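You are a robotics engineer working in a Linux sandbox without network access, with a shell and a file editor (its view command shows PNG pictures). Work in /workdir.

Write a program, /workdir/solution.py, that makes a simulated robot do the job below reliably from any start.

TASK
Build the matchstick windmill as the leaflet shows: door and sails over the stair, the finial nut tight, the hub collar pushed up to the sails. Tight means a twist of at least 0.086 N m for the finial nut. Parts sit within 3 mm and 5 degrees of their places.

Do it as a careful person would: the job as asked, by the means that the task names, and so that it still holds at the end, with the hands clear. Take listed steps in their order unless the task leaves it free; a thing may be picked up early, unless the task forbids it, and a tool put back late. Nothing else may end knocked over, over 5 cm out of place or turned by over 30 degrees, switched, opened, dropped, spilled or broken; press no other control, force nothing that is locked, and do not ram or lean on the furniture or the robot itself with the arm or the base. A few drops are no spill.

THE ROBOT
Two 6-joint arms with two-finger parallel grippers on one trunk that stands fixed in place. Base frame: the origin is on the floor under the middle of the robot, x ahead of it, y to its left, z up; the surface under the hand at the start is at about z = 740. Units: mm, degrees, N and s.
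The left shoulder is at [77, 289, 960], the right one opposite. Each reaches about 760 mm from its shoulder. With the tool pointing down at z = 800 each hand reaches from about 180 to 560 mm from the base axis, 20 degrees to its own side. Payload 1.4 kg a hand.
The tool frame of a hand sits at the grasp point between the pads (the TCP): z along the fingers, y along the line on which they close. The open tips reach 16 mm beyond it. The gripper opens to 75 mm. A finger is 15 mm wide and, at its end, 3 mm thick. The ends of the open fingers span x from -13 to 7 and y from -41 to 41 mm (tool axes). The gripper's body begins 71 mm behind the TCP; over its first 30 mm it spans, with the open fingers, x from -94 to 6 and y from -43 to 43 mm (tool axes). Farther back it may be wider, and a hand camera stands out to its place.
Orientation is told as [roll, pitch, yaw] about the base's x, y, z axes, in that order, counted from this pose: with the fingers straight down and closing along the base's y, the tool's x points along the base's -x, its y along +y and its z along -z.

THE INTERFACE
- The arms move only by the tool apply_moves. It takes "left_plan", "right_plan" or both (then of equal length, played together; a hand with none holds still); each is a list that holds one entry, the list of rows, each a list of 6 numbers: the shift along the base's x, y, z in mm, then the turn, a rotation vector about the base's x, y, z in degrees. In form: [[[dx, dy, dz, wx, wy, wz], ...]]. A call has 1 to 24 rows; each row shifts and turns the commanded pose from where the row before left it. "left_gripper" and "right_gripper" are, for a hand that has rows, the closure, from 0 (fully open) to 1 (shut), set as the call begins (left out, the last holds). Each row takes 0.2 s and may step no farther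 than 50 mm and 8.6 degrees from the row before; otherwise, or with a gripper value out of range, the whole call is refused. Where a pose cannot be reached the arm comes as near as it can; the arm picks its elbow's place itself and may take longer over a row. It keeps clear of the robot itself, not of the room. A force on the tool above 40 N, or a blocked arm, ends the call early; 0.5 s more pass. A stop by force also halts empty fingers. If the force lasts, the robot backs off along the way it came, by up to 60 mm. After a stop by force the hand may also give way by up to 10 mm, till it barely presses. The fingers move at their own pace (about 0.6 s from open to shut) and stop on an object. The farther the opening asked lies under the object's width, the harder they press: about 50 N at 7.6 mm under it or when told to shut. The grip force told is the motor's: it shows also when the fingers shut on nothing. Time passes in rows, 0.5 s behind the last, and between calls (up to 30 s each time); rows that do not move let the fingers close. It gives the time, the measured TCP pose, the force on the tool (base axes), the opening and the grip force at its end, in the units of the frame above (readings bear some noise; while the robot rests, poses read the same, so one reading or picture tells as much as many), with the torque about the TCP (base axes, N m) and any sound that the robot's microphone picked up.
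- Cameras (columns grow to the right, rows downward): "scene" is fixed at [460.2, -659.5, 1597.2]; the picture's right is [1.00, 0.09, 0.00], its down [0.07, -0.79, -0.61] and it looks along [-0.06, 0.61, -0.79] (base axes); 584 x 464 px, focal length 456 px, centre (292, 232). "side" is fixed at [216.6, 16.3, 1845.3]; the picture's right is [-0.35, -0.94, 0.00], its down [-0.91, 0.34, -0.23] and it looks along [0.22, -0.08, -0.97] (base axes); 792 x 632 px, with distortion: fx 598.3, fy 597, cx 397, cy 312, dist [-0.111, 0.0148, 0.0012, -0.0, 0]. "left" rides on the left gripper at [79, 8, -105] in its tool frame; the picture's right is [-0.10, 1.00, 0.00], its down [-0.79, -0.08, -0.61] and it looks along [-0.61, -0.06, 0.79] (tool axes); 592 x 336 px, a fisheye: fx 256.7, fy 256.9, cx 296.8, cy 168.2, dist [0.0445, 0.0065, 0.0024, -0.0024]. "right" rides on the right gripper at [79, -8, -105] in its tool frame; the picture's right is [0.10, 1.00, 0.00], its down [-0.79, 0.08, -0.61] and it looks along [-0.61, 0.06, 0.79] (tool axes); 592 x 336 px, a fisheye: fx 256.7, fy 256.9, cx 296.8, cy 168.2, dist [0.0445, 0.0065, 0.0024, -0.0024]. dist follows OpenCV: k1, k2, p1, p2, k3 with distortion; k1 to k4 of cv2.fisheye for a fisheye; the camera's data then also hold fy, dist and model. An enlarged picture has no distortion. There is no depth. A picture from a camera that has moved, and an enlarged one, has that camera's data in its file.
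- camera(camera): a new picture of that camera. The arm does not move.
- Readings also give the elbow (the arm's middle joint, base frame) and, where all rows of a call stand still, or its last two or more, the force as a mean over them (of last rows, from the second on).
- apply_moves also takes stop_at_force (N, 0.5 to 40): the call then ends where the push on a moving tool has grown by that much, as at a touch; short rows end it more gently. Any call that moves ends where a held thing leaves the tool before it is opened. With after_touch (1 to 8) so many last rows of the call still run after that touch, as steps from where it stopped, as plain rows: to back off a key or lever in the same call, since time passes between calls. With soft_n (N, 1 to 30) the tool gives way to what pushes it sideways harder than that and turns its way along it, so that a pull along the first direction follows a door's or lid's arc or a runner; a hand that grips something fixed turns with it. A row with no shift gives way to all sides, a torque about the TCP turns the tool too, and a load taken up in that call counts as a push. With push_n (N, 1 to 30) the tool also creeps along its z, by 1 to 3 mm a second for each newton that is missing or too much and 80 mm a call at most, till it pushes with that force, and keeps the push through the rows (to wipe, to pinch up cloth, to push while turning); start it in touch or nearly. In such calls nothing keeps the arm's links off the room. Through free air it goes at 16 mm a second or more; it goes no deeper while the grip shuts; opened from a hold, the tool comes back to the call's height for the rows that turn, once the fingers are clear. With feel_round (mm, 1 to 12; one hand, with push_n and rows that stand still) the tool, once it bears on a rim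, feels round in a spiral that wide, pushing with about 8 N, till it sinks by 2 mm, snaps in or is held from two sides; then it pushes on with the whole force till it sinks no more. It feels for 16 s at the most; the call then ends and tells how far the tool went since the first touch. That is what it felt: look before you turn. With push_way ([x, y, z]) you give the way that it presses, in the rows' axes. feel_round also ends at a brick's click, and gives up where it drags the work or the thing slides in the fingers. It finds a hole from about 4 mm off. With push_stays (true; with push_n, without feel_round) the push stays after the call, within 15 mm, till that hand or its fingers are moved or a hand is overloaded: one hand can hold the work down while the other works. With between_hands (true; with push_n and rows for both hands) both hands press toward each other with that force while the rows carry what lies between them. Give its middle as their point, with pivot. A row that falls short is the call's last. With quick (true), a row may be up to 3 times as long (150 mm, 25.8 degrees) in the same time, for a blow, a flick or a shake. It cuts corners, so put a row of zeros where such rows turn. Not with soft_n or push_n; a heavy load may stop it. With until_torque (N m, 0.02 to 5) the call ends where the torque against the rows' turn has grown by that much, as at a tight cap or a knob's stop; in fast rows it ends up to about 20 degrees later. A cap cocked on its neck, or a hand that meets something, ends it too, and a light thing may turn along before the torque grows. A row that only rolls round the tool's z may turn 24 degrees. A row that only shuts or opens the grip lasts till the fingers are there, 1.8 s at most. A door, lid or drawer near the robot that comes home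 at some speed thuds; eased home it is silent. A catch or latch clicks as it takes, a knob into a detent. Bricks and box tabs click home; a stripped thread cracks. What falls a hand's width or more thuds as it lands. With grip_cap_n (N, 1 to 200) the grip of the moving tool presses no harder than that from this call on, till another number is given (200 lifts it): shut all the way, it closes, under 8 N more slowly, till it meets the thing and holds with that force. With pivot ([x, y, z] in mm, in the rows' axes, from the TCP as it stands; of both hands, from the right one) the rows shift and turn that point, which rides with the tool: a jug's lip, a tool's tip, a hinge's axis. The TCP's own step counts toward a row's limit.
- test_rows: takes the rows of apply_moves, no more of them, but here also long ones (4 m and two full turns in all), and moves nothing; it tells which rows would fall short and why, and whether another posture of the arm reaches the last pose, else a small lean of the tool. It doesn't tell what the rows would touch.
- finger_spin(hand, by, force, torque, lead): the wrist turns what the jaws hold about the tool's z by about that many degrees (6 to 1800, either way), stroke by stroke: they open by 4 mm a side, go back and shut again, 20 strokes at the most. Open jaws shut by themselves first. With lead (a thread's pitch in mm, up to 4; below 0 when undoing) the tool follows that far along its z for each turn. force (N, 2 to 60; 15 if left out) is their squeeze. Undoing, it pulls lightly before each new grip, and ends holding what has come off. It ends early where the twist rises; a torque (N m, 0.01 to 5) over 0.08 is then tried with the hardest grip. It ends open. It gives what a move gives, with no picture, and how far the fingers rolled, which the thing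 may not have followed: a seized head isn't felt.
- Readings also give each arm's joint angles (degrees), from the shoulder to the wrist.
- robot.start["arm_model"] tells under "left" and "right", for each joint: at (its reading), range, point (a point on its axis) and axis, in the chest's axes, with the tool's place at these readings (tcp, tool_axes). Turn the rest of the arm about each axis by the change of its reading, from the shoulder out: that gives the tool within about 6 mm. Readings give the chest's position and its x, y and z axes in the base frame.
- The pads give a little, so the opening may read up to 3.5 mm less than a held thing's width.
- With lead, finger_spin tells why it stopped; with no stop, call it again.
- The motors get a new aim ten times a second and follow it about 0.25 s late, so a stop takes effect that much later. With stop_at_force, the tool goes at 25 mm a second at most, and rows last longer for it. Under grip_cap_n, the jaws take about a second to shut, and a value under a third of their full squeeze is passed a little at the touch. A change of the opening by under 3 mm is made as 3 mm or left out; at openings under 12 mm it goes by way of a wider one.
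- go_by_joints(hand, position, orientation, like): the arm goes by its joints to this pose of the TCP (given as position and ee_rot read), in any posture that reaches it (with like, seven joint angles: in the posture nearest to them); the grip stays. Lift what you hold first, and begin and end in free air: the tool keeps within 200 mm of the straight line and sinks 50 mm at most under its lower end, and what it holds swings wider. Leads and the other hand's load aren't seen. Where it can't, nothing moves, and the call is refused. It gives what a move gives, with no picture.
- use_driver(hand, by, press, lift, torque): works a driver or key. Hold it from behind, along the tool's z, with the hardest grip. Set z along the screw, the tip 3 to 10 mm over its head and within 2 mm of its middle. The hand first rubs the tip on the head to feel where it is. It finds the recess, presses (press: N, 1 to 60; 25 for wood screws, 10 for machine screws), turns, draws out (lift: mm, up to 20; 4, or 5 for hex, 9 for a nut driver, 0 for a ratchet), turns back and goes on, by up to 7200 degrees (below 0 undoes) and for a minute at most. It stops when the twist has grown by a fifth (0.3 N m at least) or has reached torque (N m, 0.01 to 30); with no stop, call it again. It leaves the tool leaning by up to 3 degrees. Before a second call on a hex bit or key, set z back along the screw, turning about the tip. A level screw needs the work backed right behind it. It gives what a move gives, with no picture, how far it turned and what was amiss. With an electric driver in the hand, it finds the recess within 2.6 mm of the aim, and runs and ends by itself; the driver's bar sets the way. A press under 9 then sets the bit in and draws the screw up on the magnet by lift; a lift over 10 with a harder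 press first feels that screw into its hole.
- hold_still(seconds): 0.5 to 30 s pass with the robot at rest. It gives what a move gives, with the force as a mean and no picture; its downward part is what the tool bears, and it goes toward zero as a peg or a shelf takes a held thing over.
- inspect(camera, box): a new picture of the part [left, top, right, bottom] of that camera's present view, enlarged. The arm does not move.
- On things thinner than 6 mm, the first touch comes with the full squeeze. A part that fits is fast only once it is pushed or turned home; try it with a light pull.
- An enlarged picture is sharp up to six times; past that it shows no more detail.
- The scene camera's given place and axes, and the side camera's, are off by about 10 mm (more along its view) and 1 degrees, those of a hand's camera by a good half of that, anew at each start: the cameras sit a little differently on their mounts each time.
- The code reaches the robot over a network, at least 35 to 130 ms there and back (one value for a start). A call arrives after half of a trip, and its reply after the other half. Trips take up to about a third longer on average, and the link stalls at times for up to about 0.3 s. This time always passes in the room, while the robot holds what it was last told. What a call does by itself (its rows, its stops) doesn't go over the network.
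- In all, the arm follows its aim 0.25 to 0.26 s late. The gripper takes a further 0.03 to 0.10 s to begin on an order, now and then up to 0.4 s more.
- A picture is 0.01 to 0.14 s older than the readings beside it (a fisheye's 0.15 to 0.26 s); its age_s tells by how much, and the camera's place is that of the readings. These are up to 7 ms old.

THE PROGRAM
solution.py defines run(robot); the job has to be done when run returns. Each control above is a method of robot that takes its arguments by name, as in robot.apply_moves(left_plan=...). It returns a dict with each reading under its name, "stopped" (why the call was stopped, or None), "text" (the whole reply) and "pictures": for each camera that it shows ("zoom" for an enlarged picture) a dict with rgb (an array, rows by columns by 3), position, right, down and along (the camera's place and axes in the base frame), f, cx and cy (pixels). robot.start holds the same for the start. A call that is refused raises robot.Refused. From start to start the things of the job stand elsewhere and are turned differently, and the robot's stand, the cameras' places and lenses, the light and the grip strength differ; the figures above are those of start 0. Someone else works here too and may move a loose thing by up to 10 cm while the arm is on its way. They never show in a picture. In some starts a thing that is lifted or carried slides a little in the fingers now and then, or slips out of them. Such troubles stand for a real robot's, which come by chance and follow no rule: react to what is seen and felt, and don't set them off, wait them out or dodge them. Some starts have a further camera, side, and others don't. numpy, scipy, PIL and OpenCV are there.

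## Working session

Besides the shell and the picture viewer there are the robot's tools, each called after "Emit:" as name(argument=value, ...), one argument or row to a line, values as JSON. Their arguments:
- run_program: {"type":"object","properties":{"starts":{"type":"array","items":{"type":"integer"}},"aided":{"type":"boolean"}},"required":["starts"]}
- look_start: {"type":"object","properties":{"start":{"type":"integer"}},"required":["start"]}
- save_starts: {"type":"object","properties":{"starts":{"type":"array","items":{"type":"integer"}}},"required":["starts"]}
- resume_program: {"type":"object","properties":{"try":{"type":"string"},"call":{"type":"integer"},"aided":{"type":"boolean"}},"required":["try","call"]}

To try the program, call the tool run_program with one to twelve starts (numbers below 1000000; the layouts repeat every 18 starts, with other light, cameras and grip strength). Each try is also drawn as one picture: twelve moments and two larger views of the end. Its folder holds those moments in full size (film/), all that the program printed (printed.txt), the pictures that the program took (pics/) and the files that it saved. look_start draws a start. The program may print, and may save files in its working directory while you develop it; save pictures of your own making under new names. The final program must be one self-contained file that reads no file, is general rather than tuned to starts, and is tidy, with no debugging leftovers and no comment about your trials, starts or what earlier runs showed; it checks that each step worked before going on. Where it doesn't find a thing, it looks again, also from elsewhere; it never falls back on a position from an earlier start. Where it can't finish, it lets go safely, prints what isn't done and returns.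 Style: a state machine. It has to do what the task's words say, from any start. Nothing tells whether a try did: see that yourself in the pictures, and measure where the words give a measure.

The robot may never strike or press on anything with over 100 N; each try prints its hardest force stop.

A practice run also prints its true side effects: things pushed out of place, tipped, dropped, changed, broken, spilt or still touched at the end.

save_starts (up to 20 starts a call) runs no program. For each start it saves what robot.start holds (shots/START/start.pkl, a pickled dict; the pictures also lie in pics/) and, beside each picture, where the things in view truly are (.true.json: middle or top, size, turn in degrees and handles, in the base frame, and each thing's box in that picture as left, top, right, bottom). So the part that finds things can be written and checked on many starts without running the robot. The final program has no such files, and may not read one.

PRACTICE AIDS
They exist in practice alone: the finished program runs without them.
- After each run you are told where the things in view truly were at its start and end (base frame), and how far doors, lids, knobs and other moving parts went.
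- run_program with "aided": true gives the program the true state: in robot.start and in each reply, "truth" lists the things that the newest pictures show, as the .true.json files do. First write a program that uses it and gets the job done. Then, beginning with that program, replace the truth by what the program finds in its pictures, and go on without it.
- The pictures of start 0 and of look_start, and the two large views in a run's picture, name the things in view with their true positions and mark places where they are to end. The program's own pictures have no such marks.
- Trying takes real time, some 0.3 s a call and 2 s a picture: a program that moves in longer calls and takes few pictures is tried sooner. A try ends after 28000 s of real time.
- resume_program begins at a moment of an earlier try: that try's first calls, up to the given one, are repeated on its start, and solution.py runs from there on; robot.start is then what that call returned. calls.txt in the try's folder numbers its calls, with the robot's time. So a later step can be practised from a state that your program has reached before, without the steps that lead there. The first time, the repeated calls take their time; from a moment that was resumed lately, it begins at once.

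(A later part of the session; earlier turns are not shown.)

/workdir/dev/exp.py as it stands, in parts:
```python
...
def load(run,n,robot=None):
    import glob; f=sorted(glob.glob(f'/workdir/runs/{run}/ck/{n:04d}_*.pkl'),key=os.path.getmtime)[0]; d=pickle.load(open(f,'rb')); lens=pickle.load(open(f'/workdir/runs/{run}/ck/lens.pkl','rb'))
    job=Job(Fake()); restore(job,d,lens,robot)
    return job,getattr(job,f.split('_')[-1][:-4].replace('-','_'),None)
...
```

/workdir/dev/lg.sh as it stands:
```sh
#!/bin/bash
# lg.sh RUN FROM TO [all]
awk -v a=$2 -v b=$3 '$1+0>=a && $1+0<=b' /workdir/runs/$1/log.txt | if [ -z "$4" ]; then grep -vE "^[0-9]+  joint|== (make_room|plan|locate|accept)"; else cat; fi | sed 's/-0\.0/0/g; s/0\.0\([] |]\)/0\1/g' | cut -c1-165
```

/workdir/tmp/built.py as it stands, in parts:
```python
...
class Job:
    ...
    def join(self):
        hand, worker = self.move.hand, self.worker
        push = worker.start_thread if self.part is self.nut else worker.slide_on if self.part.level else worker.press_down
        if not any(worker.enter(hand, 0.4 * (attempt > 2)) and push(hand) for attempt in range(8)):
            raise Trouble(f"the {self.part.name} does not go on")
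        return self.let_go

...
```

View /workdir/tmp/a.png

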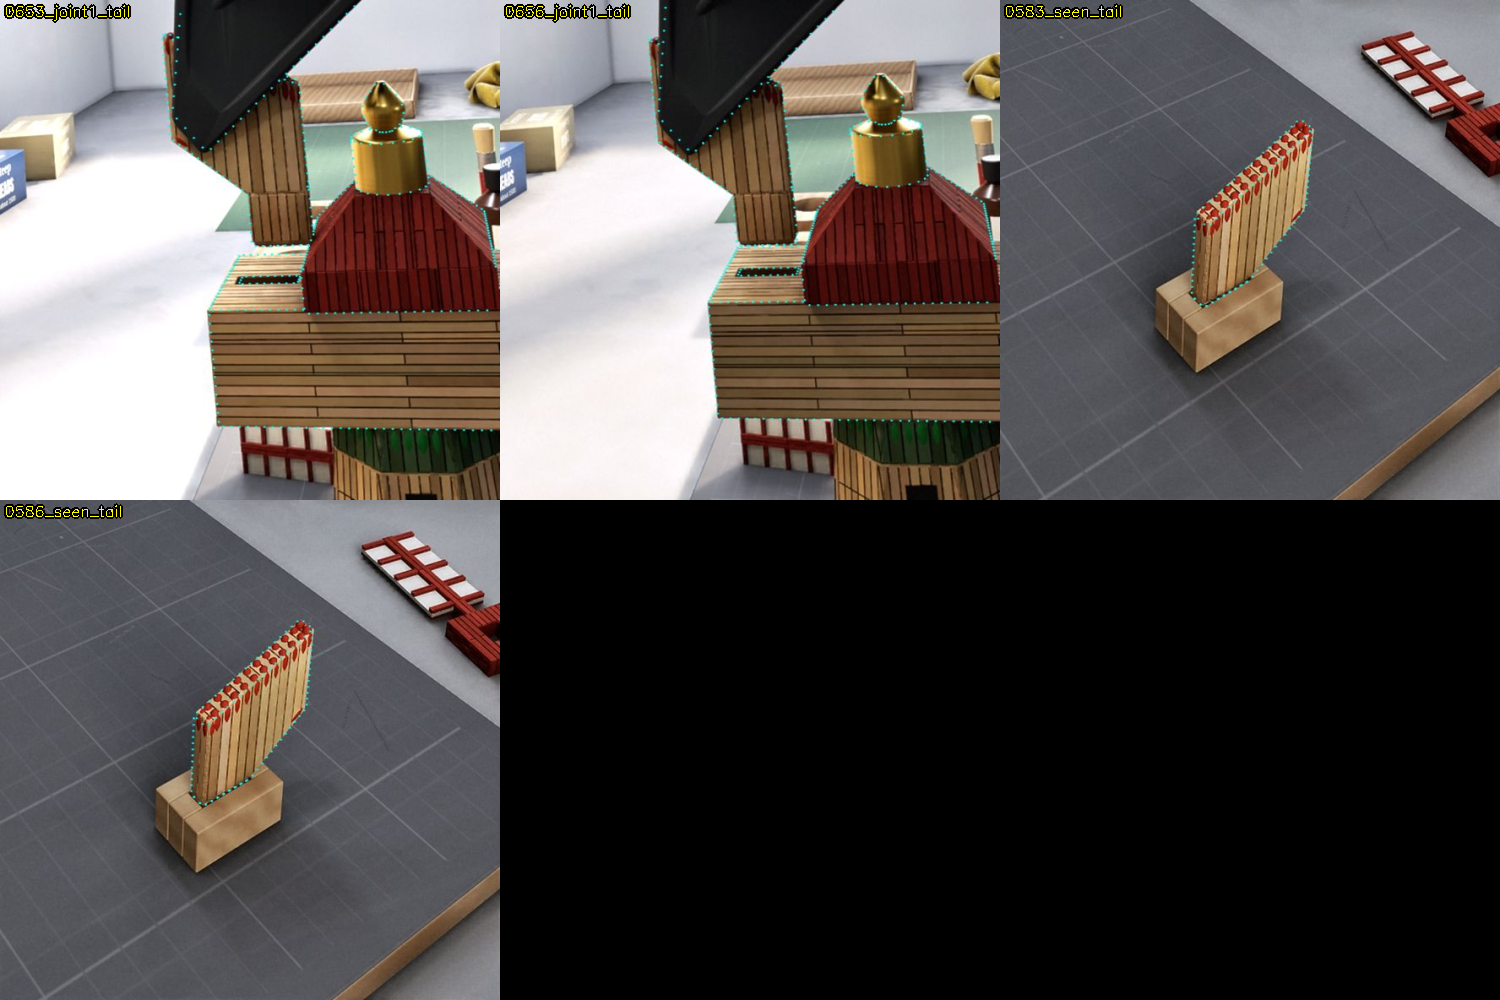

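```bash
cd /workdir; cat dev/pic.py; python3 dev/pic.py 450 047_start43:888 047_start43:892 047_start43:914 047_start43:919 047_start43:945 047_start43:1034 047_start43:1087 047_start43:1092
```

```text
import sys,pickle,cv2,numpy as np
# pic.py out run:n[:x0,y0,x1,y1] ...   (fractions)
out=[]
for a in sys.argv[2:]:
    p=a.split(':'); nm,k,d=pickle.load(open(f'/workdir/runs/{p[0]}/r/{int(p[1]):04d}.pkl','rb'))
    im=cv2.imdecode(list(d['pictures'].values())[0]['rgb'],1)[::-1,::-1,::-1]
    if len(p)>2:
        f=[float(x) for x in p[2].split(',')]; H,W=im.shape[:2]; im=im[int(f[1]*H):int(f[3]*H),int(f[0]*W):int(f[2]*W)]
    s=int(sys.argv[1]); im=cv2.resize(im,(s,s),interpolation=cv2.INTER_CUBIC).copy(); cv2.putText(im,':'.join(p[:2]),(4,14),0,.45,(0,255,255)); out.append(im)
c=max(1,min(len(out),1600//s))
while len(out)%c: out.append(0*out[0])
cv2.imwrite('/workdir/tmp/a.png',np.vstack([np.hstack(out[i:i+c]) for i in range(0,len(out),c)]))
```

View /workdir/tmp/a.png

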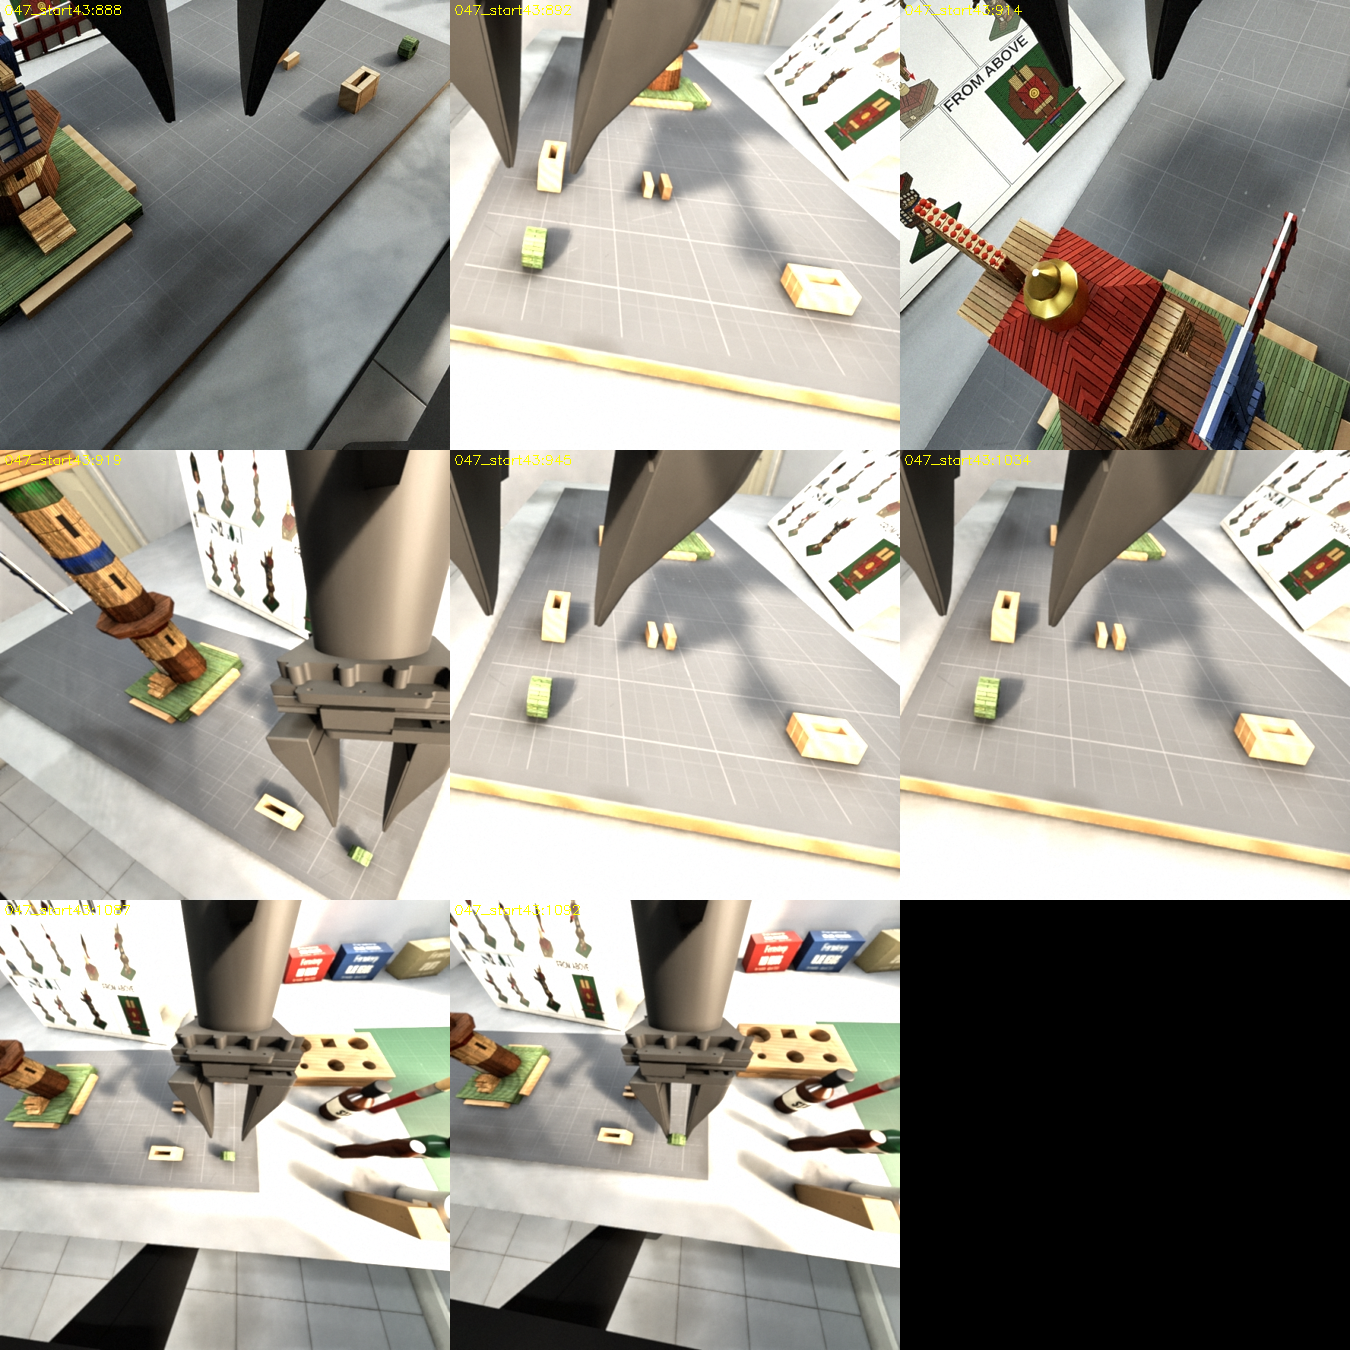

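```bash
cd /workdir; python3 - <<'E'
import pickle
for n in (887,888,891,892,918,919,1086,1087,1091,1092):
    nm,k,d=pickle.load(open(f'/workdir/runs/047_start43/r/{n:04d}.pkl','rb')); print(n,nm,{a:b for a,b in k.items() if 'plan' not in a},[(c,round(p['f'])) for c,p in d['pictures'].items()])
E
sed -n 150,404p src/h_scene.py
```

```text
887 apply_moves {} []
888 inspect {'camera': 'left', 'box': [199, 0, 392, 193]} [('zoom', 656)]
891 inspect {'camera': 'right', 'box': [245, 28, 351, 134]} [('zoom', 1254)]
892 inspect {'camera': 'right', 'box': [111, 0, 349, 238]} [('zoom', 478)]
918 inspect {'camera': 'right', 'box': [236, 45, 350, 159]} [('zoom', 1216)]
919 inspect {'camera': 'right', 'box': [343, 81, 581, 319]} [('zoom', 219)]
1086 inspect {'camera': 'right', 'box': [236, 41, 349, 154]} [('zoom', 1216)]
1087 inspect {'camera': 'right', 'box': [352, 38, 590, 276]} [('zoom', 138)]
1091 inspect {'camera': 'right', 'box': [221, 65, 363, 207]} [('zoom', 996)]
1092 inspect {'camera': 'right', 'box': [353, 67, 591, 305]} [('zoom', 138)]
        path = [hand.q]
        for corner in self.route(hand, goal, opening):
            if norm(corner - path[-1]) > 1e-6:
                path.extend(joint_line(hand.side, path[-1], corner, 26 if hand.load else 36))
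        if opening is not None:
            hand.grip(opening)
        if len(path) > 1:
            hand.follow(path[1:-1] + [path[-1] + share * (path[-2] - path[-1]) for share in (0.4, 0.12, 0)])
        if not hand.in_step:
            hand.reset()

    def try_travel(self, hand, goal):
        """Travels to a pose if it is within reach and free; tells whether it was."""
        if slack(hand.model.joints(goal)) > 3 and min(self.room(hand, goal[None])[0],
                                                      self.room_between_arms(hand, goal[None])[0]) > 10:
            with contextlib.suppress(NoWay):
                self.travel(hand, goal)
                return True
        return False

    def rest_pose(self, hand):
        return pose(tool_axes(hand.side * 25 * DEG, 10 * DEG), (235, hand.side * 400, 1010))

    def park(self, hand):
        if norm(gap(hand.tool, self.rest_pose(hand))[:3]) > 30:
            self.travel(hand, self.rest_pose(hand))

    def aimed(self, hand, point, distance, rot, off_axis=20.0):
        """The tool pose with axes rot that shows a point, from a distance, beside the fingers."""
        sight = hand.mount[:3, :3] @ [0, -np.sin(off_axis * DEG), np.cos(off_axis * DEG)]
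        return pose(rot, point - (rot @ (distance * sight + hand.mount[:3, 3])[..., None])[..., 0])

    def viewpoints(self, hand, point, distances):
        """Tool poses within reach that show a point, and the camera's lines of sight."""
        heading, lean, roll, distance = np.stack(np.meshgrid(
            np.radians(np.arange(-75, 76, 15)), np.radians(np.arange(0, 61, 15)), np.radians([-60, -30, 0, 30, 60]),
            distances)).reshape(4, -1)
        tools = self.aimed(hand, point, distance[:, None], tool_axes(hand.bearing(point) + heading, lean, roll))
        q = hand.model.joints(tools, rounds=0)
        tools = tools[(slack(q) > 8) & (body_room(hand.side, q) > 22) & (tools[:, 2, 3] > MAT_HEIGHT + 60)]
        return tools, point - (tools @ hand.mount)[:, :3, 3]

    def go_to_best(self, hand, tools, costs, points, subjects=()):
        """Takes a hand to the cheapest of some viewpoints that is free, where hiding some points costs more."""
        joints = hand.model.joints(tools, rounds=0)
        costs = costs + norm(joints - hand.q) / 8
        order = np.argsort(costs)
        order = order[self.room_between_arms(hand, tools[order]) > 35][:400]
        screens, ranked = self.standing([self.board, *subjects]) + self.other(hand).outline(), []
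        batches = np.split(order, range(20, len(order), 20)) if len(order) else []
        for _ in range(8):
            while batches and (len(ranked) < 6 or costs[batches[0][0]] < min(ranked)[0]):
                batch = batches.pop(0)
                for k in batch[self.room(hand, tools[batch]) > 22]:
                    eye = (tools[k] @ hand.mount)[:3, 3]
                    depth = cast(eye, unit(points - eye), screens + hand.arm(joints[k])[:3])[0]
                    ranked.append((costs[k] + 6 * np.mean(depth < norm(points - eye) - 3), k))
            if not ranked:
                break
            best = min(ranked)[1]
            with contextlib.suppress(NoWay):
                return self.travel(hand, tools[best])
            ranked = [(cost, k) for cost, k in ranked if norm((joints[k] - joints[best])[:5]) > 20 * DEG]
        raise NoWay(f"the {hand.name} hand finds no place to look from")

    def look_along(self, hand, point, radius, sight, distance=380):
        """Takes a view of a patch of the table, as nearly as may be along a line of sight."""
        tools, sights = self.viewpoints(hand, point, (distance, distance + 50))
        ring = point + 0.8 * radius * turn(Z, np.arange(8) * 45 * DEG)[:, 0]
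        costs = 4 * norm(unit(sights) - unit(sight)) + norm(sights) / 300
        self.go_to_best(hand, tools, costs, np.vstack([point, ring]), [self.ground, self.holders])
        return self.look(hand, point, radius)

    def face(self, hand, points, subjects, distances, aside):
        """Puts a hand where its camera sees some points from the front, by an angle toward its own side."""
        tools, sights = self.viewpoints(hand, points.mean(0), distances)
        wanted = turn(Z, -hand.side * aside) @ (0.87, 0, -0.5)
        self.go_to_best(hand, tools, 4 * norm(unit(sights) - wanted) + norm(sights) / 300, points, subjects)

    def watch(self, hand, points, subjects, sweep=()):
        """Puts a hand where its camera sees some points across the line of sight of the other hand's.

        It keeps clear of the poses through which the other hand is going to sweep.
        """
        other, middle = self.other(hand), points.mean(0)
        theirs = unit(middle - (other.tool @ other.mount)[:3, 3])
        tools, sights = self.viewpoints(hand, middle, (230, 290, 360, 440, 530))
        costs = (unit(sights) @ theirs) ** 2 * 3 + (norm(sights) / 330) ** 2 + (unit(sights)[:, 2] + 0.42) ** 2 * 8
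        for tool in sweep:
            clear = self.room_between_arms(hand, tools, tool) > 35
            tools, costs = tools[clear], costs[clear]
        self.go_to_best(hand, tools, costs, points, subjects)

    # Looking

    def bodies(self, without=()):
        """All parts and fixtures where they are, held ones too."""
        held = [Body(h.load.part.shape, h.tool @ h.load.pose) for h in self.hands
                if h.load and h.load.part not in without]
        return self.standing(without) + held

    def look(self, hand, point, radius, strained=False):
        """A view of a ball in the room, with the camera's place checked against the mat or else the mill.

        An arm that presses on something is bent beyond its readings, so nothing is learnt from it.
        """
        view = self.picture(hand, point, radius)
        if self.place_camera(hand, view, learn=not strained):
            return view
        if not strained and hand.model.strayed(hand.q) > NEW_POSTURE:
            self.locate(hand)
        strayed = np.inf if strained else hand.model.strayed(hand.q)
        view.pose, lever = hand.tool @ view.mount, hand.tool[:3, :3] @ view.mount[:3, 3]
        doubt = (3 + min(strayed, 10)) * ArmModel.SCATTER
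        view.doubt = carried(doubt + 2 * (strayed > NEW_POSTURE) * hand.model.uncertainty(hand.q, hand.play), lever)
        if strayed > NEW_POSTURE and not strained and self.place_by_mill(view, view.doubt):
            hand.model.correct(hand.q, hand.play, view.tool)
        view.screens[0].pose = view.tool
        return view

    def place_by_mill(self, view, doubt):
        """Moves a view's camera to where the built parts say it is; tells whether they do."""
        built, expected = [part for part in self.parts if part.built], view.pose
        fit = fit_camera(view, doubt, None, built + [self.ground], self.bodies(built + [self.ground]), 6)
        note('bymill', fit, gap(expected @ inv(view.mount), view.tool))  #dev
        if fit.share > 0.5 and fit.count > 40:
            return True
        view.pose = expected
        return False

    def adopt(self, hands, views):
        """Takes over for the arms' models where a fit has put their cameras."""
        for hand, view in zip(hands, views):
            hand.model.correct(hand.q, hand.play, view.tool)

    def picture(self, hand, point, radius):
        view = hand.picture(point, radius)
        view.screens += self.other(hand).outline()
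        return view

    def locate(self, hand, reach=2.0):
        """Checks a camera's place from a wide picture of the mat where it sees the most of it."""
        camera = hand.tool @ hand.mount
        points = apply(self.board.pose, Grid.PIECES[::7, 2:])
        sights = points - camera[:3, 3]
        local = unit(sights) @ camera[:3, :3]
        shown = (local[:, 2] > 0.5) & (np.abs(local[:, 1]) < 0.55) & (unit(sights)[:, 2] < -0.35)
        screens = self.bodies([self.board]) + [hand.gripper()] + hand.arm()[:3] + self.other(hand).outline()
        shown[shown] = cast(camera[:3, 3], unit(sights[shown]), screens)[3] < 0
        if shown.sum() < 10:
            return False
        near = (local[shown] @ local[shown].T > np.cos(24 * DEG)) / norm(sights[shown]) ** 2
        middle = np.average(points[shown], 0, near[near.sum(1).argmax()])
        return self.place_camera(hand, self.picture(hand, middle, 0.5 * norm(middle - camera[:3, 3])), reach)

    def place_camera(self, hand, view, reach=2.0, learn=True):
        """Moves a view's camera to where the mat says it is, and teaches the arm's model that."""
        tool, others = hand.tool, self.bodies([self.board, self.ground])
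        lever, expected = view.pose[:3, 3] - tool[:3, 3], view.pose
        doubt, fits = carried(hand.model.uncertainty(hand.q, hand.play), lever), []
        for widening, distance in ((2 if learn else 8, reach), (40, max(reach, 8))):
            if not fits or fits[0][0].share < 0.72 and fits[0][0].expected > 100 and len(hand.model.sightings) > 2:
                view.pose = expected
                fits.append((fit_camera(view, widening * doubt, self.board, [self.ground], others, distance), widening))
        fit, widening = max(fits, key=lambda option: option[0].count - option[1] / 4)
        view.fit = fit  #dev
        if fit.share < 0.65 or fit.count < 100:
            view.pose = expected
            return False
        view.pose, view.doubt = fit.pose, widening * doubt
        if learn:
            self.balance(hand, view, others + [self.ground])
            hand.model.learn(hand.q, hand.play, view.tool, carried(fit.doubt, -lever))
        view.doubt = np.linalg.inv(np.linalg.inv(fit.doubt) / 4 + np.linalg.inv(view.doubt))
        view.screens[0].pose = view.tool
        return True

    def balance(self, hand, view, others):
        """Sets the camera's colour gains so that the mat has its known colour."""
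        uv = np.stack(np.meshgrid(*(np.linspace(20, n - 20, 16) for n in view.size)), -1).reshape(-1, 2)
        uv = uv[view.cast(uv, [self.board] + others + view.screens)[1] == MAT]
        if len(uv) > 40:
            rgb = sample(cv2.blur(np.float32(view.rgb), (7, 7)), uv)
            seen = np.median(rgb / (rgb.mean(1, keepdims=True) + 1), 0)
            hand.gain = hand.gain * np.clip(MAT_COLOUR / seen * seen.mean(), 0.9, 1.1) ** 0.5

    def measure_mount(self, hand):
        """Finds how the camera sits on the hand from a picture of the open fingers."""
        view = hand.picture(apply(hand.tool, (0, 0, 0)), 72)
        view.pose, view.screens = view.mount, []
        shape = Shape(finger_solids(hand.opening)[:4], 1.5)
        view.screens = [Body(Shape([box((-94, 8), 130, (-100, -42), BLACK)], 200), np.eye(4))]
        fit = fit_shape(shape, np.eye(4), spread(8, 0.5), [view], [], 9)
        if fit.share > 0.45:
            hand.mount_error, hand.mount_known = inv(fit.pose) @ hand.mount_error, True
        return fit

    def ground_in(self, view):
        """The outline in a view of the green ground and, roughly, its middle in the room; or None."""
        red, green, blue = np.moveaxis(cv2.GaussianBlur(np.float32(view.rgb), (0, 0), 2), 2, 0)
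        green = (green > 1.06 * np.maximum(red, blue) + 2).astype(np.uint8)
        best, least = None, 0.55
        for outline in cv2.findContours(green, cv2.RETR_EXTERNAL, cv2.CHAIN_APPROX_NONE)[0]:
            outline = outline[:, 0].astype(float)
            if len(outline) > 80 and view.shows(outline).all():
                flat = view.on_plane(outline, MAT_HEIGHT + GROUND_SIZE[2])[:, :2].astype(np.float32)
                middle, sides, _ = cv2.minAreaRect(flat)
                unlike = (np.abs(np.log((np.sort(sides) + 1) / GROUND_SIZE[1::-1])).max()
                          + 1 - cv2.contourArea(flat) / (np.prod(sides) + 1))
                if unlike < least:
                    best, least = (outline, np.r_[middle, MAT_HEIGHT + GROUND_SIZE[2]]), unlike
        return best

    def views_of_ground(self, hand):
        """Looks for the ground, first where the board is taken to be and then all round."""
        for aside in ((0, 0), (0, 160), (0, -160), (-110, 0), (90, 0), (-110, 200), (-110, -200)):
            point = self.ground.pose[:3, 3] + (*aside, 0)
            tool = self.aimed(hand, point, 380, tool_axes(hand.bearing(point), 15 * DEG), 18)
            if self.try_travel(hand, tool):
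                if not hand.mount_known:
                    self.measure_mount(hand)
                found = self.ground_in(hand.picture(point, 330))
                view = found and hand.picture(found[1], 170)
                if view and (found := self.ground_in(view)):
                    yield view, *found

    def align_with_ground(self, hand, view, outline):
        """Moves a view's camera, within its doubt, until an outline in it lies on the ground's."""
        start, top = view.pose, self.ground.pose[:3, 3] + GROUND_SIZE * Z
        lever = start[:3, 3] - hand.tool[:3, 3]
        root = np.linalg.cholesky(carried(hand.model.uncertainty(hand.q, hand.play), lever))

        def misses(x):
            view.pose = moved(start, root @ x)
            flat = view.on_plane(outline[::len(outline) // 60], top[2]) - top
            return np.r_[(np.abs(flat) - GROUND_SIZE / 2)[:, :2].max(1) / 5, x]

        misses(least_squares(misses, np.zeros(6), loss="soft_l1").x)
        view.screens[0].pose = view.tool

    def calibrate(self, hand):
        """Ties a hand's readings to the board, from pictures of the ground taken in several postures."""
        for view, outline, middle in self.views_of_ground(hand):
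            if hand is self.hands[0]:
                self.set_board(shift(*middle[:2], MAT_HEIGHT) @ inv(GROUND_ON_BOARD))
            self.align_with_ground(hand, view, outline)
            if self.place_camera(hand, view, 10):
                break
        else:
            raise Trouble(f"the {hand.name} camera does not find the ground")
        point = self.ground.pose[:3, 3] + GROUND_SIZE * Z
        for aside, lean, roll in ((0, 20, 0), (0, 40, 0), (30, 35, 0), (-30, 35, 0), (0, 30, 50), (0, 30, -50)):
            axes = tool_axes(hand.bearing(point) + aside * DEG, lean * DEG, roll * DEG)
            if self.try_travel(hand, self.aimed(hand, point, 330, axes)):
                self.place_camera(hand, self.picture(hand, point, 120), 6)
```

```bash
cd /workdir; for n in 19 20 21 22 23 24 25 26 27 28 29 30; do python3 - <<E
import pickle
nm,k,d=pickle.load(open('/workdir/runs/047_start43/r/%04d.pkl'%$n,'rb')); print($n,nm[:3],k.get('camera',''),end='; ')
E
done; python3 dev/pic.py 400 047_start43:891 047_start43:918 047_start43:1033 047_start43:1086 $(grep -l "" /dev/null; python3 - <<'E'
import pickle
o=[]
for n in range(19,64):
    nm,k,d=pickle.load(open('/workdir/runs/047_start43/r/%04d.pkl'%n,'rb'))
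    if nm=='inspect': o.append('047_start43:%d'%n)
print(' '.join(o[:4]))
E
); grep -n "SHADES" -B1 -A22 src/e_vision.py | sed -n 1,75p
```

```text
19 ins right; 20 go_ ; 21 go_ ; 22 app ; 23 ins right; 24 ins right; 25 app ; 26 ins right; 27 ins right; 28 app ; 29 ins right; 30 ins right; 7-# The look of each material from shade to full light, after white balance.
8:SHADES = {
9-    WOOD: [(45, 28, 14), (100, 68, 36), (170, 128, 78), (225, 190, 140), (248, 232, 190), (255, 252, 220), (255, 255, 250)],
10-    BROWN: [(22, 10, 7), (55, 25, 15), (120, 65, 40), (195, 130, 95), (240, 165, 120)],
11-    RED: [(35, 6, 5), (90, 15, 12), (160, 40, 32), (215, 75, 62), (255, 110, 92)],
12-    GREEN: [(12, 22, 8), (40, 70, 25), (100, 140, 75), (150, 185, 125), (195, 235, 160)],
13-    BLUE: [(8, 12, 35), (25, 40, 95), (70, 95, 165), (120, 145, 215), (155, 185, 255)],
14-    BRASS: [(45, 30, 8), (110, 80, 22), (190, 150, 60), (245, 215, 130), (255, 252, 165)],
15-    STEEL: [(70, 68, 66), (235, 233, 230)],
16-    WHITE: [(70, 66, 58), (150, 146, 138), (235, 232, 225), (255, 255, 252)],
17-    DARK: [(5, 4, 4), (35, 26, 20)],
18-    BEECH: [(70, 48, 30), (150, 115, 80), (240, 205, 165), (255, 250, 225)],
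19-    RIM: [(30, 22, 15), (75, 55, 38), (130, 105, 85)],
20-    MAT: [(35, 36, 39), (95, 97, 105), (165, 168, 182)],
21-    TABLE: [(70, 70, 71), (250, 250, 252), (255, 255, 255)],
22-    BLACK: [(5, 5, 5), (55, 55, 56)],
23-}
24-# Brightness and two colour differences, weighted by how much they tell.
25-OPPONENT = np.array([[0.1, 0.1, 0.1], [1.0, -1.0, 0.0], [0.35, 0.35, -0.7]], np.float32).T
26-
27-
28-def colour_costs():
29-    """A table, by colour in 64 steps a channel, of how unlike each material it is."""
30-    level = np.arange(64, dtype=np.float32) * 4 + 1.5
--
33-    table = np.full((len(rgb), OTHER + 1), 3.0, np.float32)
34:    for material, shades in SHADES.items():
35-        knots = np.array(shades, np.float32) @ OPPONENT
36-        wanted = np.stack([np.interp(seen[:, 0], knots[:, 0], k) for k in knots.T], 1)
37-        off, strength = seen - wanted, norm(wanted[:, 1:])
38-        hue = unit(wanted[:, 1:] + 1e-3)
39-        along = (off[:, 1:] * hue).sum(1)
40-        across = off[:, 1] * hue[:, 1] - off[:, 2] * hue[:, 0]
41-        noise = 2.5 + 0.04 * seen[:, 0]
42-        square = ((off[:, 0] / 3) ** 2 + (along / (noise + 0.2 * strength)) ** 2
43-                  + (across / (noise + 0.05 * strength)) ** 2)
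44-        table[:, material] = 2 * np.log1p(square / 3)
45-    return table
46-
47-
48-COSTS = colour_costs()
49-
50-
51-def costs_of(rgb):
52-    index = np.clip(rgb, 0, 255).astype(np.int32) >> 2
53-    return COSTS[(index[..., 0] << 12) + (index[..., 1] << 6) + index[..., 2]]
54-
55-
56-def sample(image, uv):
```

View /workdir/tmp/a.png

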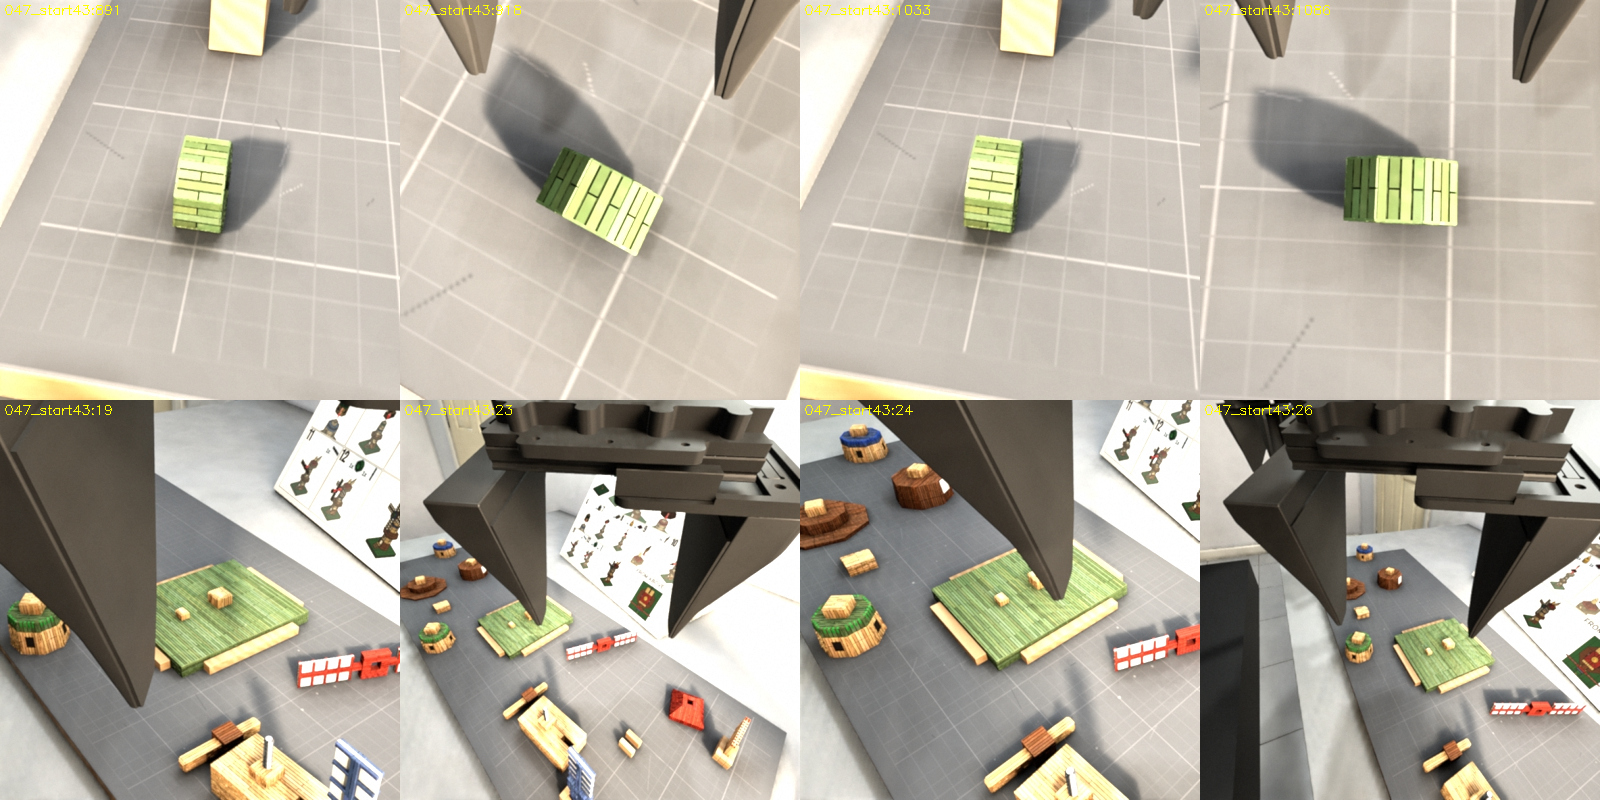

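```bash
cd /workdir; sed -n 56,300p src/e_vision.py
```

```text
def sample(image, uv):
    """Values of an image at pixel positions of any shape."""
    flat = uv.reshape(len(uv), -1, 2).astype(np.float32)
    values = cv2.remap(image, flat, None, cv2.INTER_LINEAR, borderMode=cv2.BORDER_REPLICATE)
    return values.reshape(uv.shape[:-1] + image.shape[2:])


class View:
    """A picture without distortion, and the best known pose of its camera."""

    def __init__(self, picture, tool, mount, target, gain, screens):
        self.pose, self.mount, self.target, self.screens = tool @ mount, mount, target, screens
        self.f = picture["f"]
        self.middle = np.array([picture["cx"], picture["cy"]]) - 0.5
        glare = np.clip((picture["rgb"] - np.float32(235)) / 15, 0, 1)
        gain = np.maximum(np.float32(gain), glare + np.float32(gain) * (1 - glare))
        self.rgb = np.clip(picture["rgb"] * gain + 0.5, 0, 255).astype(np.uint8)
        self.size = np.array(self.rgb.shape[1::-1])
        self.closed, self.lines, self.doubt, self.on = {}, None, spread(0.01, 0.003), None

    @property
    def tool(self):
        return self.pose @ inv(self.mount)

    def local(self, points):
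        return (points - self.pose[:3, 3]) @ self.pose[:3, :3]

    def project(self, points):
        local = self.local(points)
        return local[..., :2] / np.maximum(local[..., 2:], 1e-3) * self.f + self.middle

    def rays(self, uv):
        local = np.concatenate([(uv - self.middle) / self.f, np.ones(uv.shape[:-1] + (1,))], -1)
        return unit(local @ self.pose[:3, :3].T)

    def on_plane(self, uv, height):
        return meet_level(self.pose[:3, 3], self.rays(uv), height)

    def shows(self, uv, border=2):
        return ((uv > border) & (uv < self.size - 1 - border)).all(-1)

    def plain(self, point):
        """The picture with the dark joints between the matchsticks near a point filled in."""
        width = int(np.clip(round(0.2 * self.f / max(self.local(point)[2], 50)), 0, 2)) * 2 + 1
        if width not in self.closed:
            kernel = cv2.getStructuringElement(cv2.MORPH_ELLIPSE, (width, width))
            smooth = cv2.GaussianBlur(self.rgb, (0, 0), 0.6)
            self.closed[width] = cv2.morphologyEx(smooth, cv2.MORPH_CLOSE, kernel)
        return self.closed[width]

    def ridges(self):
        """How much brighter than its surroundings each pixel of the mat is."""
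        if self.lines is None:
            soft = cv2.GaussianBlur(np.float32(self.rgb), (0, 0), 1.0)
            grey, broad = soft.mean(2), cv2.GaussianBlur(soft.mean(2), (0, 0), 2.5)
            mat = cv2.erode((costs_of(soft)[..., MAT] < 2.5).astype(np.uint8), np.ones((7, 7)))
            self.lines = np.clip((grey - broad) / (broad + 10), -0.04, 0.04) * mat
        return self.lines

    def covered(self, bodies):
        """Which pixels show some bodies."""
        mask = np.zeros(self.rgb.shape[:2], np.uint8)
        for body in bodies:
            for corners, _ in body.shape.solids:
                points = apply(body.pose, corners)
                ahead = self.local(points)[:, 2] - 10
                front, back = (a.ravel() for a in np.meshgrid(np.flatnonzero(ahead > 0), np.flatnonzero(ahead <= 0)))
                cut = points[front] + (points[back] - points[front]) * (ahead[front] / (ahead[front] - ahead[back]))[:, None]
                if (ahead > 0).any():
                    uv = self.project(np.vstack([points[ahead > 0], cut]))
                    cv2.fillConvexPoly(mask, cv2.convexHull(uv.round().astype(np.int32)), 1)
        return mask > 0

    def cast(self, uv, bodies):
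        return cast(self.pose[:3, 3], self.rays(uv), bodies)


class Edges:
    """The points of some bodies' edges that a view should show, and what lies on either side."""

    def __init__(self, view, bodies, others=()):
        eye = view.pose[:3, 3]
        points, steps, index = [], [], []
        for body in bodies:
            shape = body.shape
            facing = shape.normals @ apply(inv(body.pose), eye) + shape.offsets > 0
            one, two = shape.sides.T
            sharp = (shape.normals[one] * shape.normals[two]).sum(1) < 0.6
            keep = np.flatnonzero((facing[one] != facing[two]) | (facing[one] & sharp))
            points.append(apply(body.pose, shape.edge_points[keep]))
            steps.append(shape.edge_steps[keep] @ body.pose[:3, :3].T)
            index.append(keep)
        points, steps, index = np.vstack(points), np.vstack(steps), np.concatenate(index)
        uv = view.project(points)
        along = view.project(points + steps / 2) - view.project(points - steps / 2)
        scale = view.f / np.maximum(view.local(points)[:, 2], 1e-3)
        keep = view.shows(uv, 4) & (norm(along) > 0.25 * scale * norm(steps))
        points, uv, along, scale, index = (a[keep] for a in (points, uv, along, scale, index))
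        across = unit(along)[:, ::-1] * [1, -1]
        side = across * np.maximum(0.45 * scale, 1.2)[:, None]
        hits = view.cast(np.vstack([uv, uv - side, uv + side]), list(bodies) + list(others))
        depth, material, normal, number = (np.split(a, 3) for a in hits)
        reach = norm(points - eye)
        own = [(number[k] >= 0) & (number[k] < len(bodies)) for k in (1, 2)]
        hidden = [(depth[k] < reach - 1.5) & ~own[k - 1] for k in (1, 2)]
        rise = normal[1][:, 2] - normal[2][:, 2]
        keep = ((depth[0] > reach - 0.6) & ~hidden[0] & ~hidden[1] & (own[0] | own[1])
                & ((material[1] != material[2]) | (np.abs(rise) > 0.5)))
        self.points, self.along, self.across = points[keep], along[keep], across[keep]
        self.scale, self.rise, self.index = scale[keep], rise[keep], index[keep]
        self.materials = material[1][keep], material[2][keep]
        self.own = own[0][keep], own[1][keep]

    def find(self, view, points, reach):
        """Where the picture shows these edges within reach mm: offsets in pixels, and weights."""
        count, rows = 12, np.arange(len(points))
        step = np.maximum(reach * self.scale / 8, 0.6)
        offsets = np.arange(-count, count + 1)
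        line = view.project(points)[:, None] + (offsets * step[:, None])[..., None] * self.across[:, None]
        taps = np.array([-0.4, -0.2, 0, 0.2, 0.4])[:, None] * self.along[:, None, None]
        rgb = sample(view.plain(points.mean(0)), line[:, :, None] + taps).mean(2)

        costs = costs_of(rgb)
        sides = [costs[rows, :, material] for material in self.materials]
        for k in (0, 1):
            rest = costs.copy()
            rest[rows, :, self.materials[1 - k]] = np.inf
            sides[k] = np.where(self.own[k][:, None], sides[k], np.minimum(sides[k], rest.min(2) + 1))
        same = (self.materials[0] == self.materials[1])[:, None]
        lead = np.cumsum(np.c_[0 * step, np.tanh((sides[1] - sides[0]) / 2)], 1)
        inner = np.arange(4, 2 * count - 3)
        colour = (lead[:, inner] - lead[:, inner - 4] - lead[:, inner + 5] + lead[:, inner + 1]) / 8

        seen = rgb @ OPPONENT * np.float32([3.0, 1.3, 1.3])
        change = (seen[:, inner + 1] - seen[:, inner - 1]
                  + 0.5 * (seen[:, inner + 2] - seen[:, inner - 2]))
        strength = norm(change) / (14 + 0.12 * seen[:, inner, 0])
        shading = np.tanh(-change[..., 0] * np.sign(self.rise)[:, None] / 40)
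        fitting = np.exp(-np.minimum(sides[0], sides[1])[:, inner] / 6)
        evidence = np.log1p(strength) + np.where(same, shading * fitting - 0.6, 1.5 * colour)
        score = evidence - 0.6 * (offsets[inner] / 8) ** 2
        best = np.clip(score.argmax(1), 1, len(inner) - 2)
        low, mid, high = (evidence[rows, best + k] for k in (-1, 0, 1))
        fine = np.clip(0.5 * (high - low) / np.maximum(2 * mid - low - high, 1e-3), -0.7, 0.7)
        return (offsets[inner][best] + fine) * step, np.clip(mid - 0.5, 0, 1.5) / 1.5

    def slopes(self, view, points):
        """By how many pixels each edge moves across itself for a shift of its point."""
        local = view.local(points)
        depthwise = -(self.across * local[:, :2]).sum(1) / local[:, 2]
        return np.c_[self.across, depthwise] * (view.f / local[:, 2:]) @ view.pose[:3, :3].T


NO_ROWS = np.zeros((0, 6)), np.zeros(0), np.zeros(0), np.zeros(0)


def edge_rows(view, bodies, others, reach, origin):
    """How edges move for a motion of bodies about origin, how far off they are, and their weights."""
    edges = Edges(view, bodies, others) if bodies else None
    if not edges or len(edges.points) < 3:
        return NO_ROWS
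    offsets, clear = edges.find(view, edges.points, reach)
    across = edges.slopes(view, edges.points) / edges.scale[:, None]
    return (np.c_[across, np.cross(edges.points - origin, across)], offsets / edges.scale, clear,
            np.hypot(0.2, 0.5 / edges.scale))


class Grid:
    """The pieces of the mat's lines that a view shows: one every 10 mm, each fifth one stronger."""

    PIECES = np.array([(axis, k % 5 == 0, *np.roll([way * (BOARD_SIZE[axis] / 2 - 10 * k), b], axis), 0)
                       for axis, way in ((0, -1), (1, 1)) for k in range(1, int(BOARD_SIZE[axis] / 10))
                       for b in np.arange(20, BOARD_SIZE[1 - axis] - 19, 20) - BOARD_SIZE[1 - axis] / 2])

    def __init__(self, view, board, others):
        points = apply(board.pose, self.PIECES[:, 2:])
        sight = points - view.pose[:3, 3]
        keep = np.flatnonzero(view.shows(view.project(points), 8) & (view.local(points)[:, 2] > 40)
                              & (sight[:, 2] < -0.3 * norm(sight)))
        keep = keep[view.cast(view.project(points[keep]), others)[3] < 0]
        keep = keep[np.argsort(norm(sight[keep]) * (1 - 0.4 * self.PIECES[keep, 1]))[:500]]
        self.axis, self.strong = self.PIECES[keep, 0].astype(int), self.PIECES[keep, 1] > 0
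        self.points, self.across = points[keep], board.pose[:3, :3].T[self.axis]
        self.pixel = view.local(self.points)[:, 2] / view.f
        rise = (sight[keep] * self.across).sum(1) / sight[keep, 2]
        self.slant = self.across - Z * rise[:, None]

    def profiles(self, view, offsets):
        lines = self.points[:, None] + offsets[..., None] * self.across[:, None]
        along = np.linspace(-9, 9, 16)[:, None] * np.cross(Z, self.across)[:, None, None]
        return sample(view.ridges(), view.project(lines[:, :, None] + along)).mean(2)

    def slopes(self, origin):
        return np.c_[unit(self.slant), np.cross(self.points - origin, unit(self.slant))]

    def lock(self, view, doubt):
        """The camera's motion, likely under its covariance, that brings most lines onto the picture's."""
        offsets, slopes = np.linspace(-16, 16, 81), self.slopes(view.pose[:3, 3]) * norm(self.slant)[:, None]
        profiles = np.clip(self.profiles(view, offsets), 0, 0.02) * (1 + self.strong)[:, None]
        profiles = cv2.GaussianBlur(profiles.astype(np.float32), (9, 1), 1.3)
        random, root = np.random.default_rng(0), np.linalg.cholesky(doubt)
        tries, rows = random.normal(size=(3000, 6)) * 1.5, np.arange(len(slopes)) * len(offsets)
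        for width in (0.6, 0.4, 0.25, 0.15, 0):
            index = np.clip(tries @ (slopes @ root).T / 0.4 + 40.5, 0, 80).astype(np.int32)
            score = profiles.ravel()[index + rows].mean(1) / (profiles.mean() + 1e-9)
            best = tries[np.argsort(0.01 * (tries ** 2).sum(1) - score)[:40]]
            tries = np.vstack([best, np.repeat(best, 15, 0) + random.normal(size=(600, 6)) * width])
        return root @ best[0]

    def rows(self, view, reach):
        """As edge_rows, for a motion of the mat about the camera."""
        if not len(self.points):
            return NO_ROWS
        step = np.maximum(0.5 * self.pixel * norm(self.slant), reach / 8)
        profile = self.profiles(view, np.arange(-8, 9) * step[:, None])
        best, rows = profile[:, 1:-1].argmax(1) + 1, np.arange(len(step))
        low, mid, high = (profile[rows, best + k] for k in (-1, 0, 1))
        fine = np.clip(0.5 * (high - low) / np.maximum(2 * mid - low - high, 1e-6), -0.7, 0.7)
        return (self.slopes(view.pose[:3, 3]), (best - 8 + fine) * step / norm(self.slant),
                4 * np.clip(mid / 0.006 - 0.25, 0, 1), np.hypot(0.08, 0.35 * self.pixel))


def robust_step(rows, reach, stiffness, pull):
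    """The motion that best explains the rows under a prior, what they tell, and the share that agrees."""
    slopes, misses, clear, noise = (np.concatenate(a) for a in zip(*rows))
    step, weights = np.linalg.solve(stiffness, pull), 0 * clear
    step *= min(1, 0.2 * reach / max(np.abs(slopes @ step).max(initial=0), 1e-9))
    for narrowing in (0.8, 0.5, 0.3, 0.25, 0.25):
        width = np.maximum(narrowing * reach, noise)
        weights = clear / (1 + ((misses - slopes @ step) / width) ** 2) ** 2 / (2 * width) ** 2
        told = slopes.T @ (slopes * weights[:, None])
        step = np.linalg.solve(told + stiffness, slopes.T @ (weights * misses) + pull)
    agreeing = (clear > 0.25) & (np.abs(misses - slopes @ step) < 2 * noise)
    return step, told, agreeing


def narrowing_reaches(first):
    """Search distances from the first down to 1 mm."""
    count = int(np.ceil(np.log(max(first, 1.5)) / np.log(1.5))) + 1
    return np.r_[np.geomspace(max(first, 1.5), 1, count), 1]


class Fit:
    """The outcome of fitting: a pose, its covariance, and the share and number of edges that agree."""
```

```bash
cd /workdir; cat > dev/pk.py <<'E'
import sys,glob,re,collections
T=collections.defaultdict(list)
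for f in sorted(sum([glob.glob(f'/workdir/runs/{r}_*/log.txt') for r in sys.argv[1:]],[])):
    part=None; c=collections.Counter()
    for l in open(f):
        m=re.match(r'\d+ == \w+ (.*) \d+s',l)
        if m: part=m.group(1)
        if re.match(r'\d+  peck',l): c[part]+=1
    for k,v in c.items(): T[k].append(v)
for k,v in T.items(): print(k.ljust(12),v)
E
python3 dev/pk.py 047; for r in 37 39 47; do grep -A400 "== present hub" runs/047_start$r/log.txt | grep -E "rel|peck|push|seat|==" | head -24 | cut -c1-70 | paste - - - ; echo; done; grep -E "plan|==" runs/047_start43/log.txt | grep -B3 -A1 "^59[0-9]" | cut -c1-120 | tail -8; dev/lg.sh 047_start43 590 600 all | cut -c1-250 | head -20
```

```text
stair        [2, 1, 1, 1, 1, 2]
door tier    [2, 1, 1, 1, 1, 1]
wide tier    [1, 1, 1, 1, 1, 1]
gallery      [3, 1, 2, 1, 2, 4]
medium tier  [1, 1, 1, 1, 1, 2]
narrow tier  [2, 1, 1, 1, 1, 3]
head         [1, 1, 1, 1, 1, 1]
roof         [1, 1, 1, 1, 1, 1]
finial nut   [1, 1, 1, 1, 1, 1]
tail vane    [2, 1, 1, 1, 1]
wind shaft   [1, 1, 1, 1, 1]
red sail     [2, 2, 2, 2]
blue sail    [1, 1, 2, 1]
hub collar   [2, 1, 8, 1]
879 == present hub collar 2223s	885   rel [-10.6 -2.2 1.8|2.5 1.0 1.3]	885 == join hub collar 2237s
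888   rel [-5.2 -1.6 -1.0|0.3 0.3 -0.2]	897  peck 5.6 [-1.1 -0.6  0. ]	899   rel* [-0.9 0.9 -1.4|0.9 -0.0 -6.0]
902   rel [-4.1 4.0 0.0|0.7 -0.4 -1.4]	914  peck 5.6 [-0.1  0.6 -0.1]	916   rel* [5.0 -1.2 -0.2|0.8 -1.3 -7.0]
919   rel* [11.3 0.2 0.5|2.1 1.3 2.8]	919  push 5.0 0.5 [-2.8 -2.9 -1. ]	922   rel* [11.9 0.1 0.9|2.5 1.2 2.1]
922  push 4.3 0.6 [-2.  -3.8 -0.8]	922 == let_go hub collar 2348s	926  seat 4.3 aside 1.3 abs [-2.2 -0.8 -3.2|0.4 -2.8 0.8]
926 == nudge hub collar 2357s	934  seat 4.0 aside 1.6 abs [-1.8 1.2 -3.2|-0.2 -2.6 -0.2]	941  seat 0.3 aside 1.7 abs [2.2 1.2 -2.8|-0.0 -0.9 -1.2]
942 == accept hub collar 2385s	942 == inspect hub collar 2385s	953  seat 0.1 aside 1.8 abs [1.5 0.5 -3.0|0.5 -3.4 -1.1]
953 == finish hub collar 2409s		

846 == present hub collar 2014s	849 == recover hub collar 2024s	851 == plan hub collar 2025s
851 == present hub collar 2025s	852 == recover hub collar 2026s	854 == plan hub collar 2027s
854 == set_down hub collar 2030s	865 == locate hub collar 2052s	865 == make_room hub collar 2052s
865 == plan hub collar 2052s	865 == take hub collar 2052s	876 == plan hub collar 2070s
876 == present hub collar 2070s	883   rel [-13.4 -0.2 0.8|0.5 3.8 -1.4]	883 == join hub collar 2084s
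886   rel [-4.3 -0.9 1.8|-0.6 -0.1 -0.4]	894  peck 3.8 [-0.5 -0.3 -0.3]	896   rel* [3.8 0.1 0.3|-0.7 -5.1 -1.2]
899   rel* [11.1 1.0 -0.4|0.5 0.8 -1.7]	899  push 5.9 0.2 [-3.3  1.1 -1.9]	902   rel* [11.9 0.9 0.2|0.6 0.5 -1.9]
902  push 5.1 0.2 [-3.2  0.3 -1.9]	902 == let_go hub collar 2131s	907  seat 4.7 aside 1.5 abs [-2.6 -1.5 -3.0|-0.7 -2.3 -0.3]

955 == present hub collar 2522s	962   rel [-10.0 -5.2 6.2|1.5 0.5 2.6]	962 == join hub collar 2539s
965   rel [-2.8 0.8 5.0|0.9 -0.3 0.5]	973  peck 5.5 [-0.5 -0.3 -0.4]	975   rel* [6.2 -0.9 -0.3|0.8 0.1 -3.5]
978   rel* [12.6 0.4 0.6|0.4 -2.6 2.3]	978  push 3.5 0.6 [-2.9 -3.1  2. ]	978 == let_go hub collar 2575s
983  seat 3.9 aside 1.4 abs [-1.5 4.6 -2.4|-0.0 -2.9 -2.8]	983 == nudge hub collar 2595s	991  seat 3.4 aside 1.8 abs [-0.0 4.3 -3.2|0.1 -3.1 -3.7]
999  seat 0.8 aside 1.9 abs [2.6 2.0 -2.9|-0.0 -0.8 -0.2]	1000 == accept hub collar 2628s	1000 == inspect hub collar 2628s
1011  seat -0.2 aside 1.9 abs [2.6 1.7 -2.8|0.4 -3.0 -1.1]	1011 == finish hub collar 2652s	

590  joint own [0.7 -0.1 -0.8|0.4 -0.5 0.4] 0.71 par [0 -0.1 0|-0.1 0.1 0.3] 0.79 0.8
590  nut 0.7 False
591  closed 17.2 17.8
593  stroke 12 False [0.04, 06, 0.12]
596  closed 16.3 17.8
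597   <apply_moves> stops so far: 1, the hardest at 40 N stopped in row 3 (left hand): the force on the tool passed its limit at 40 N (the readings are from after th
598  stroke 12 False [0.0, 02, 01]
```

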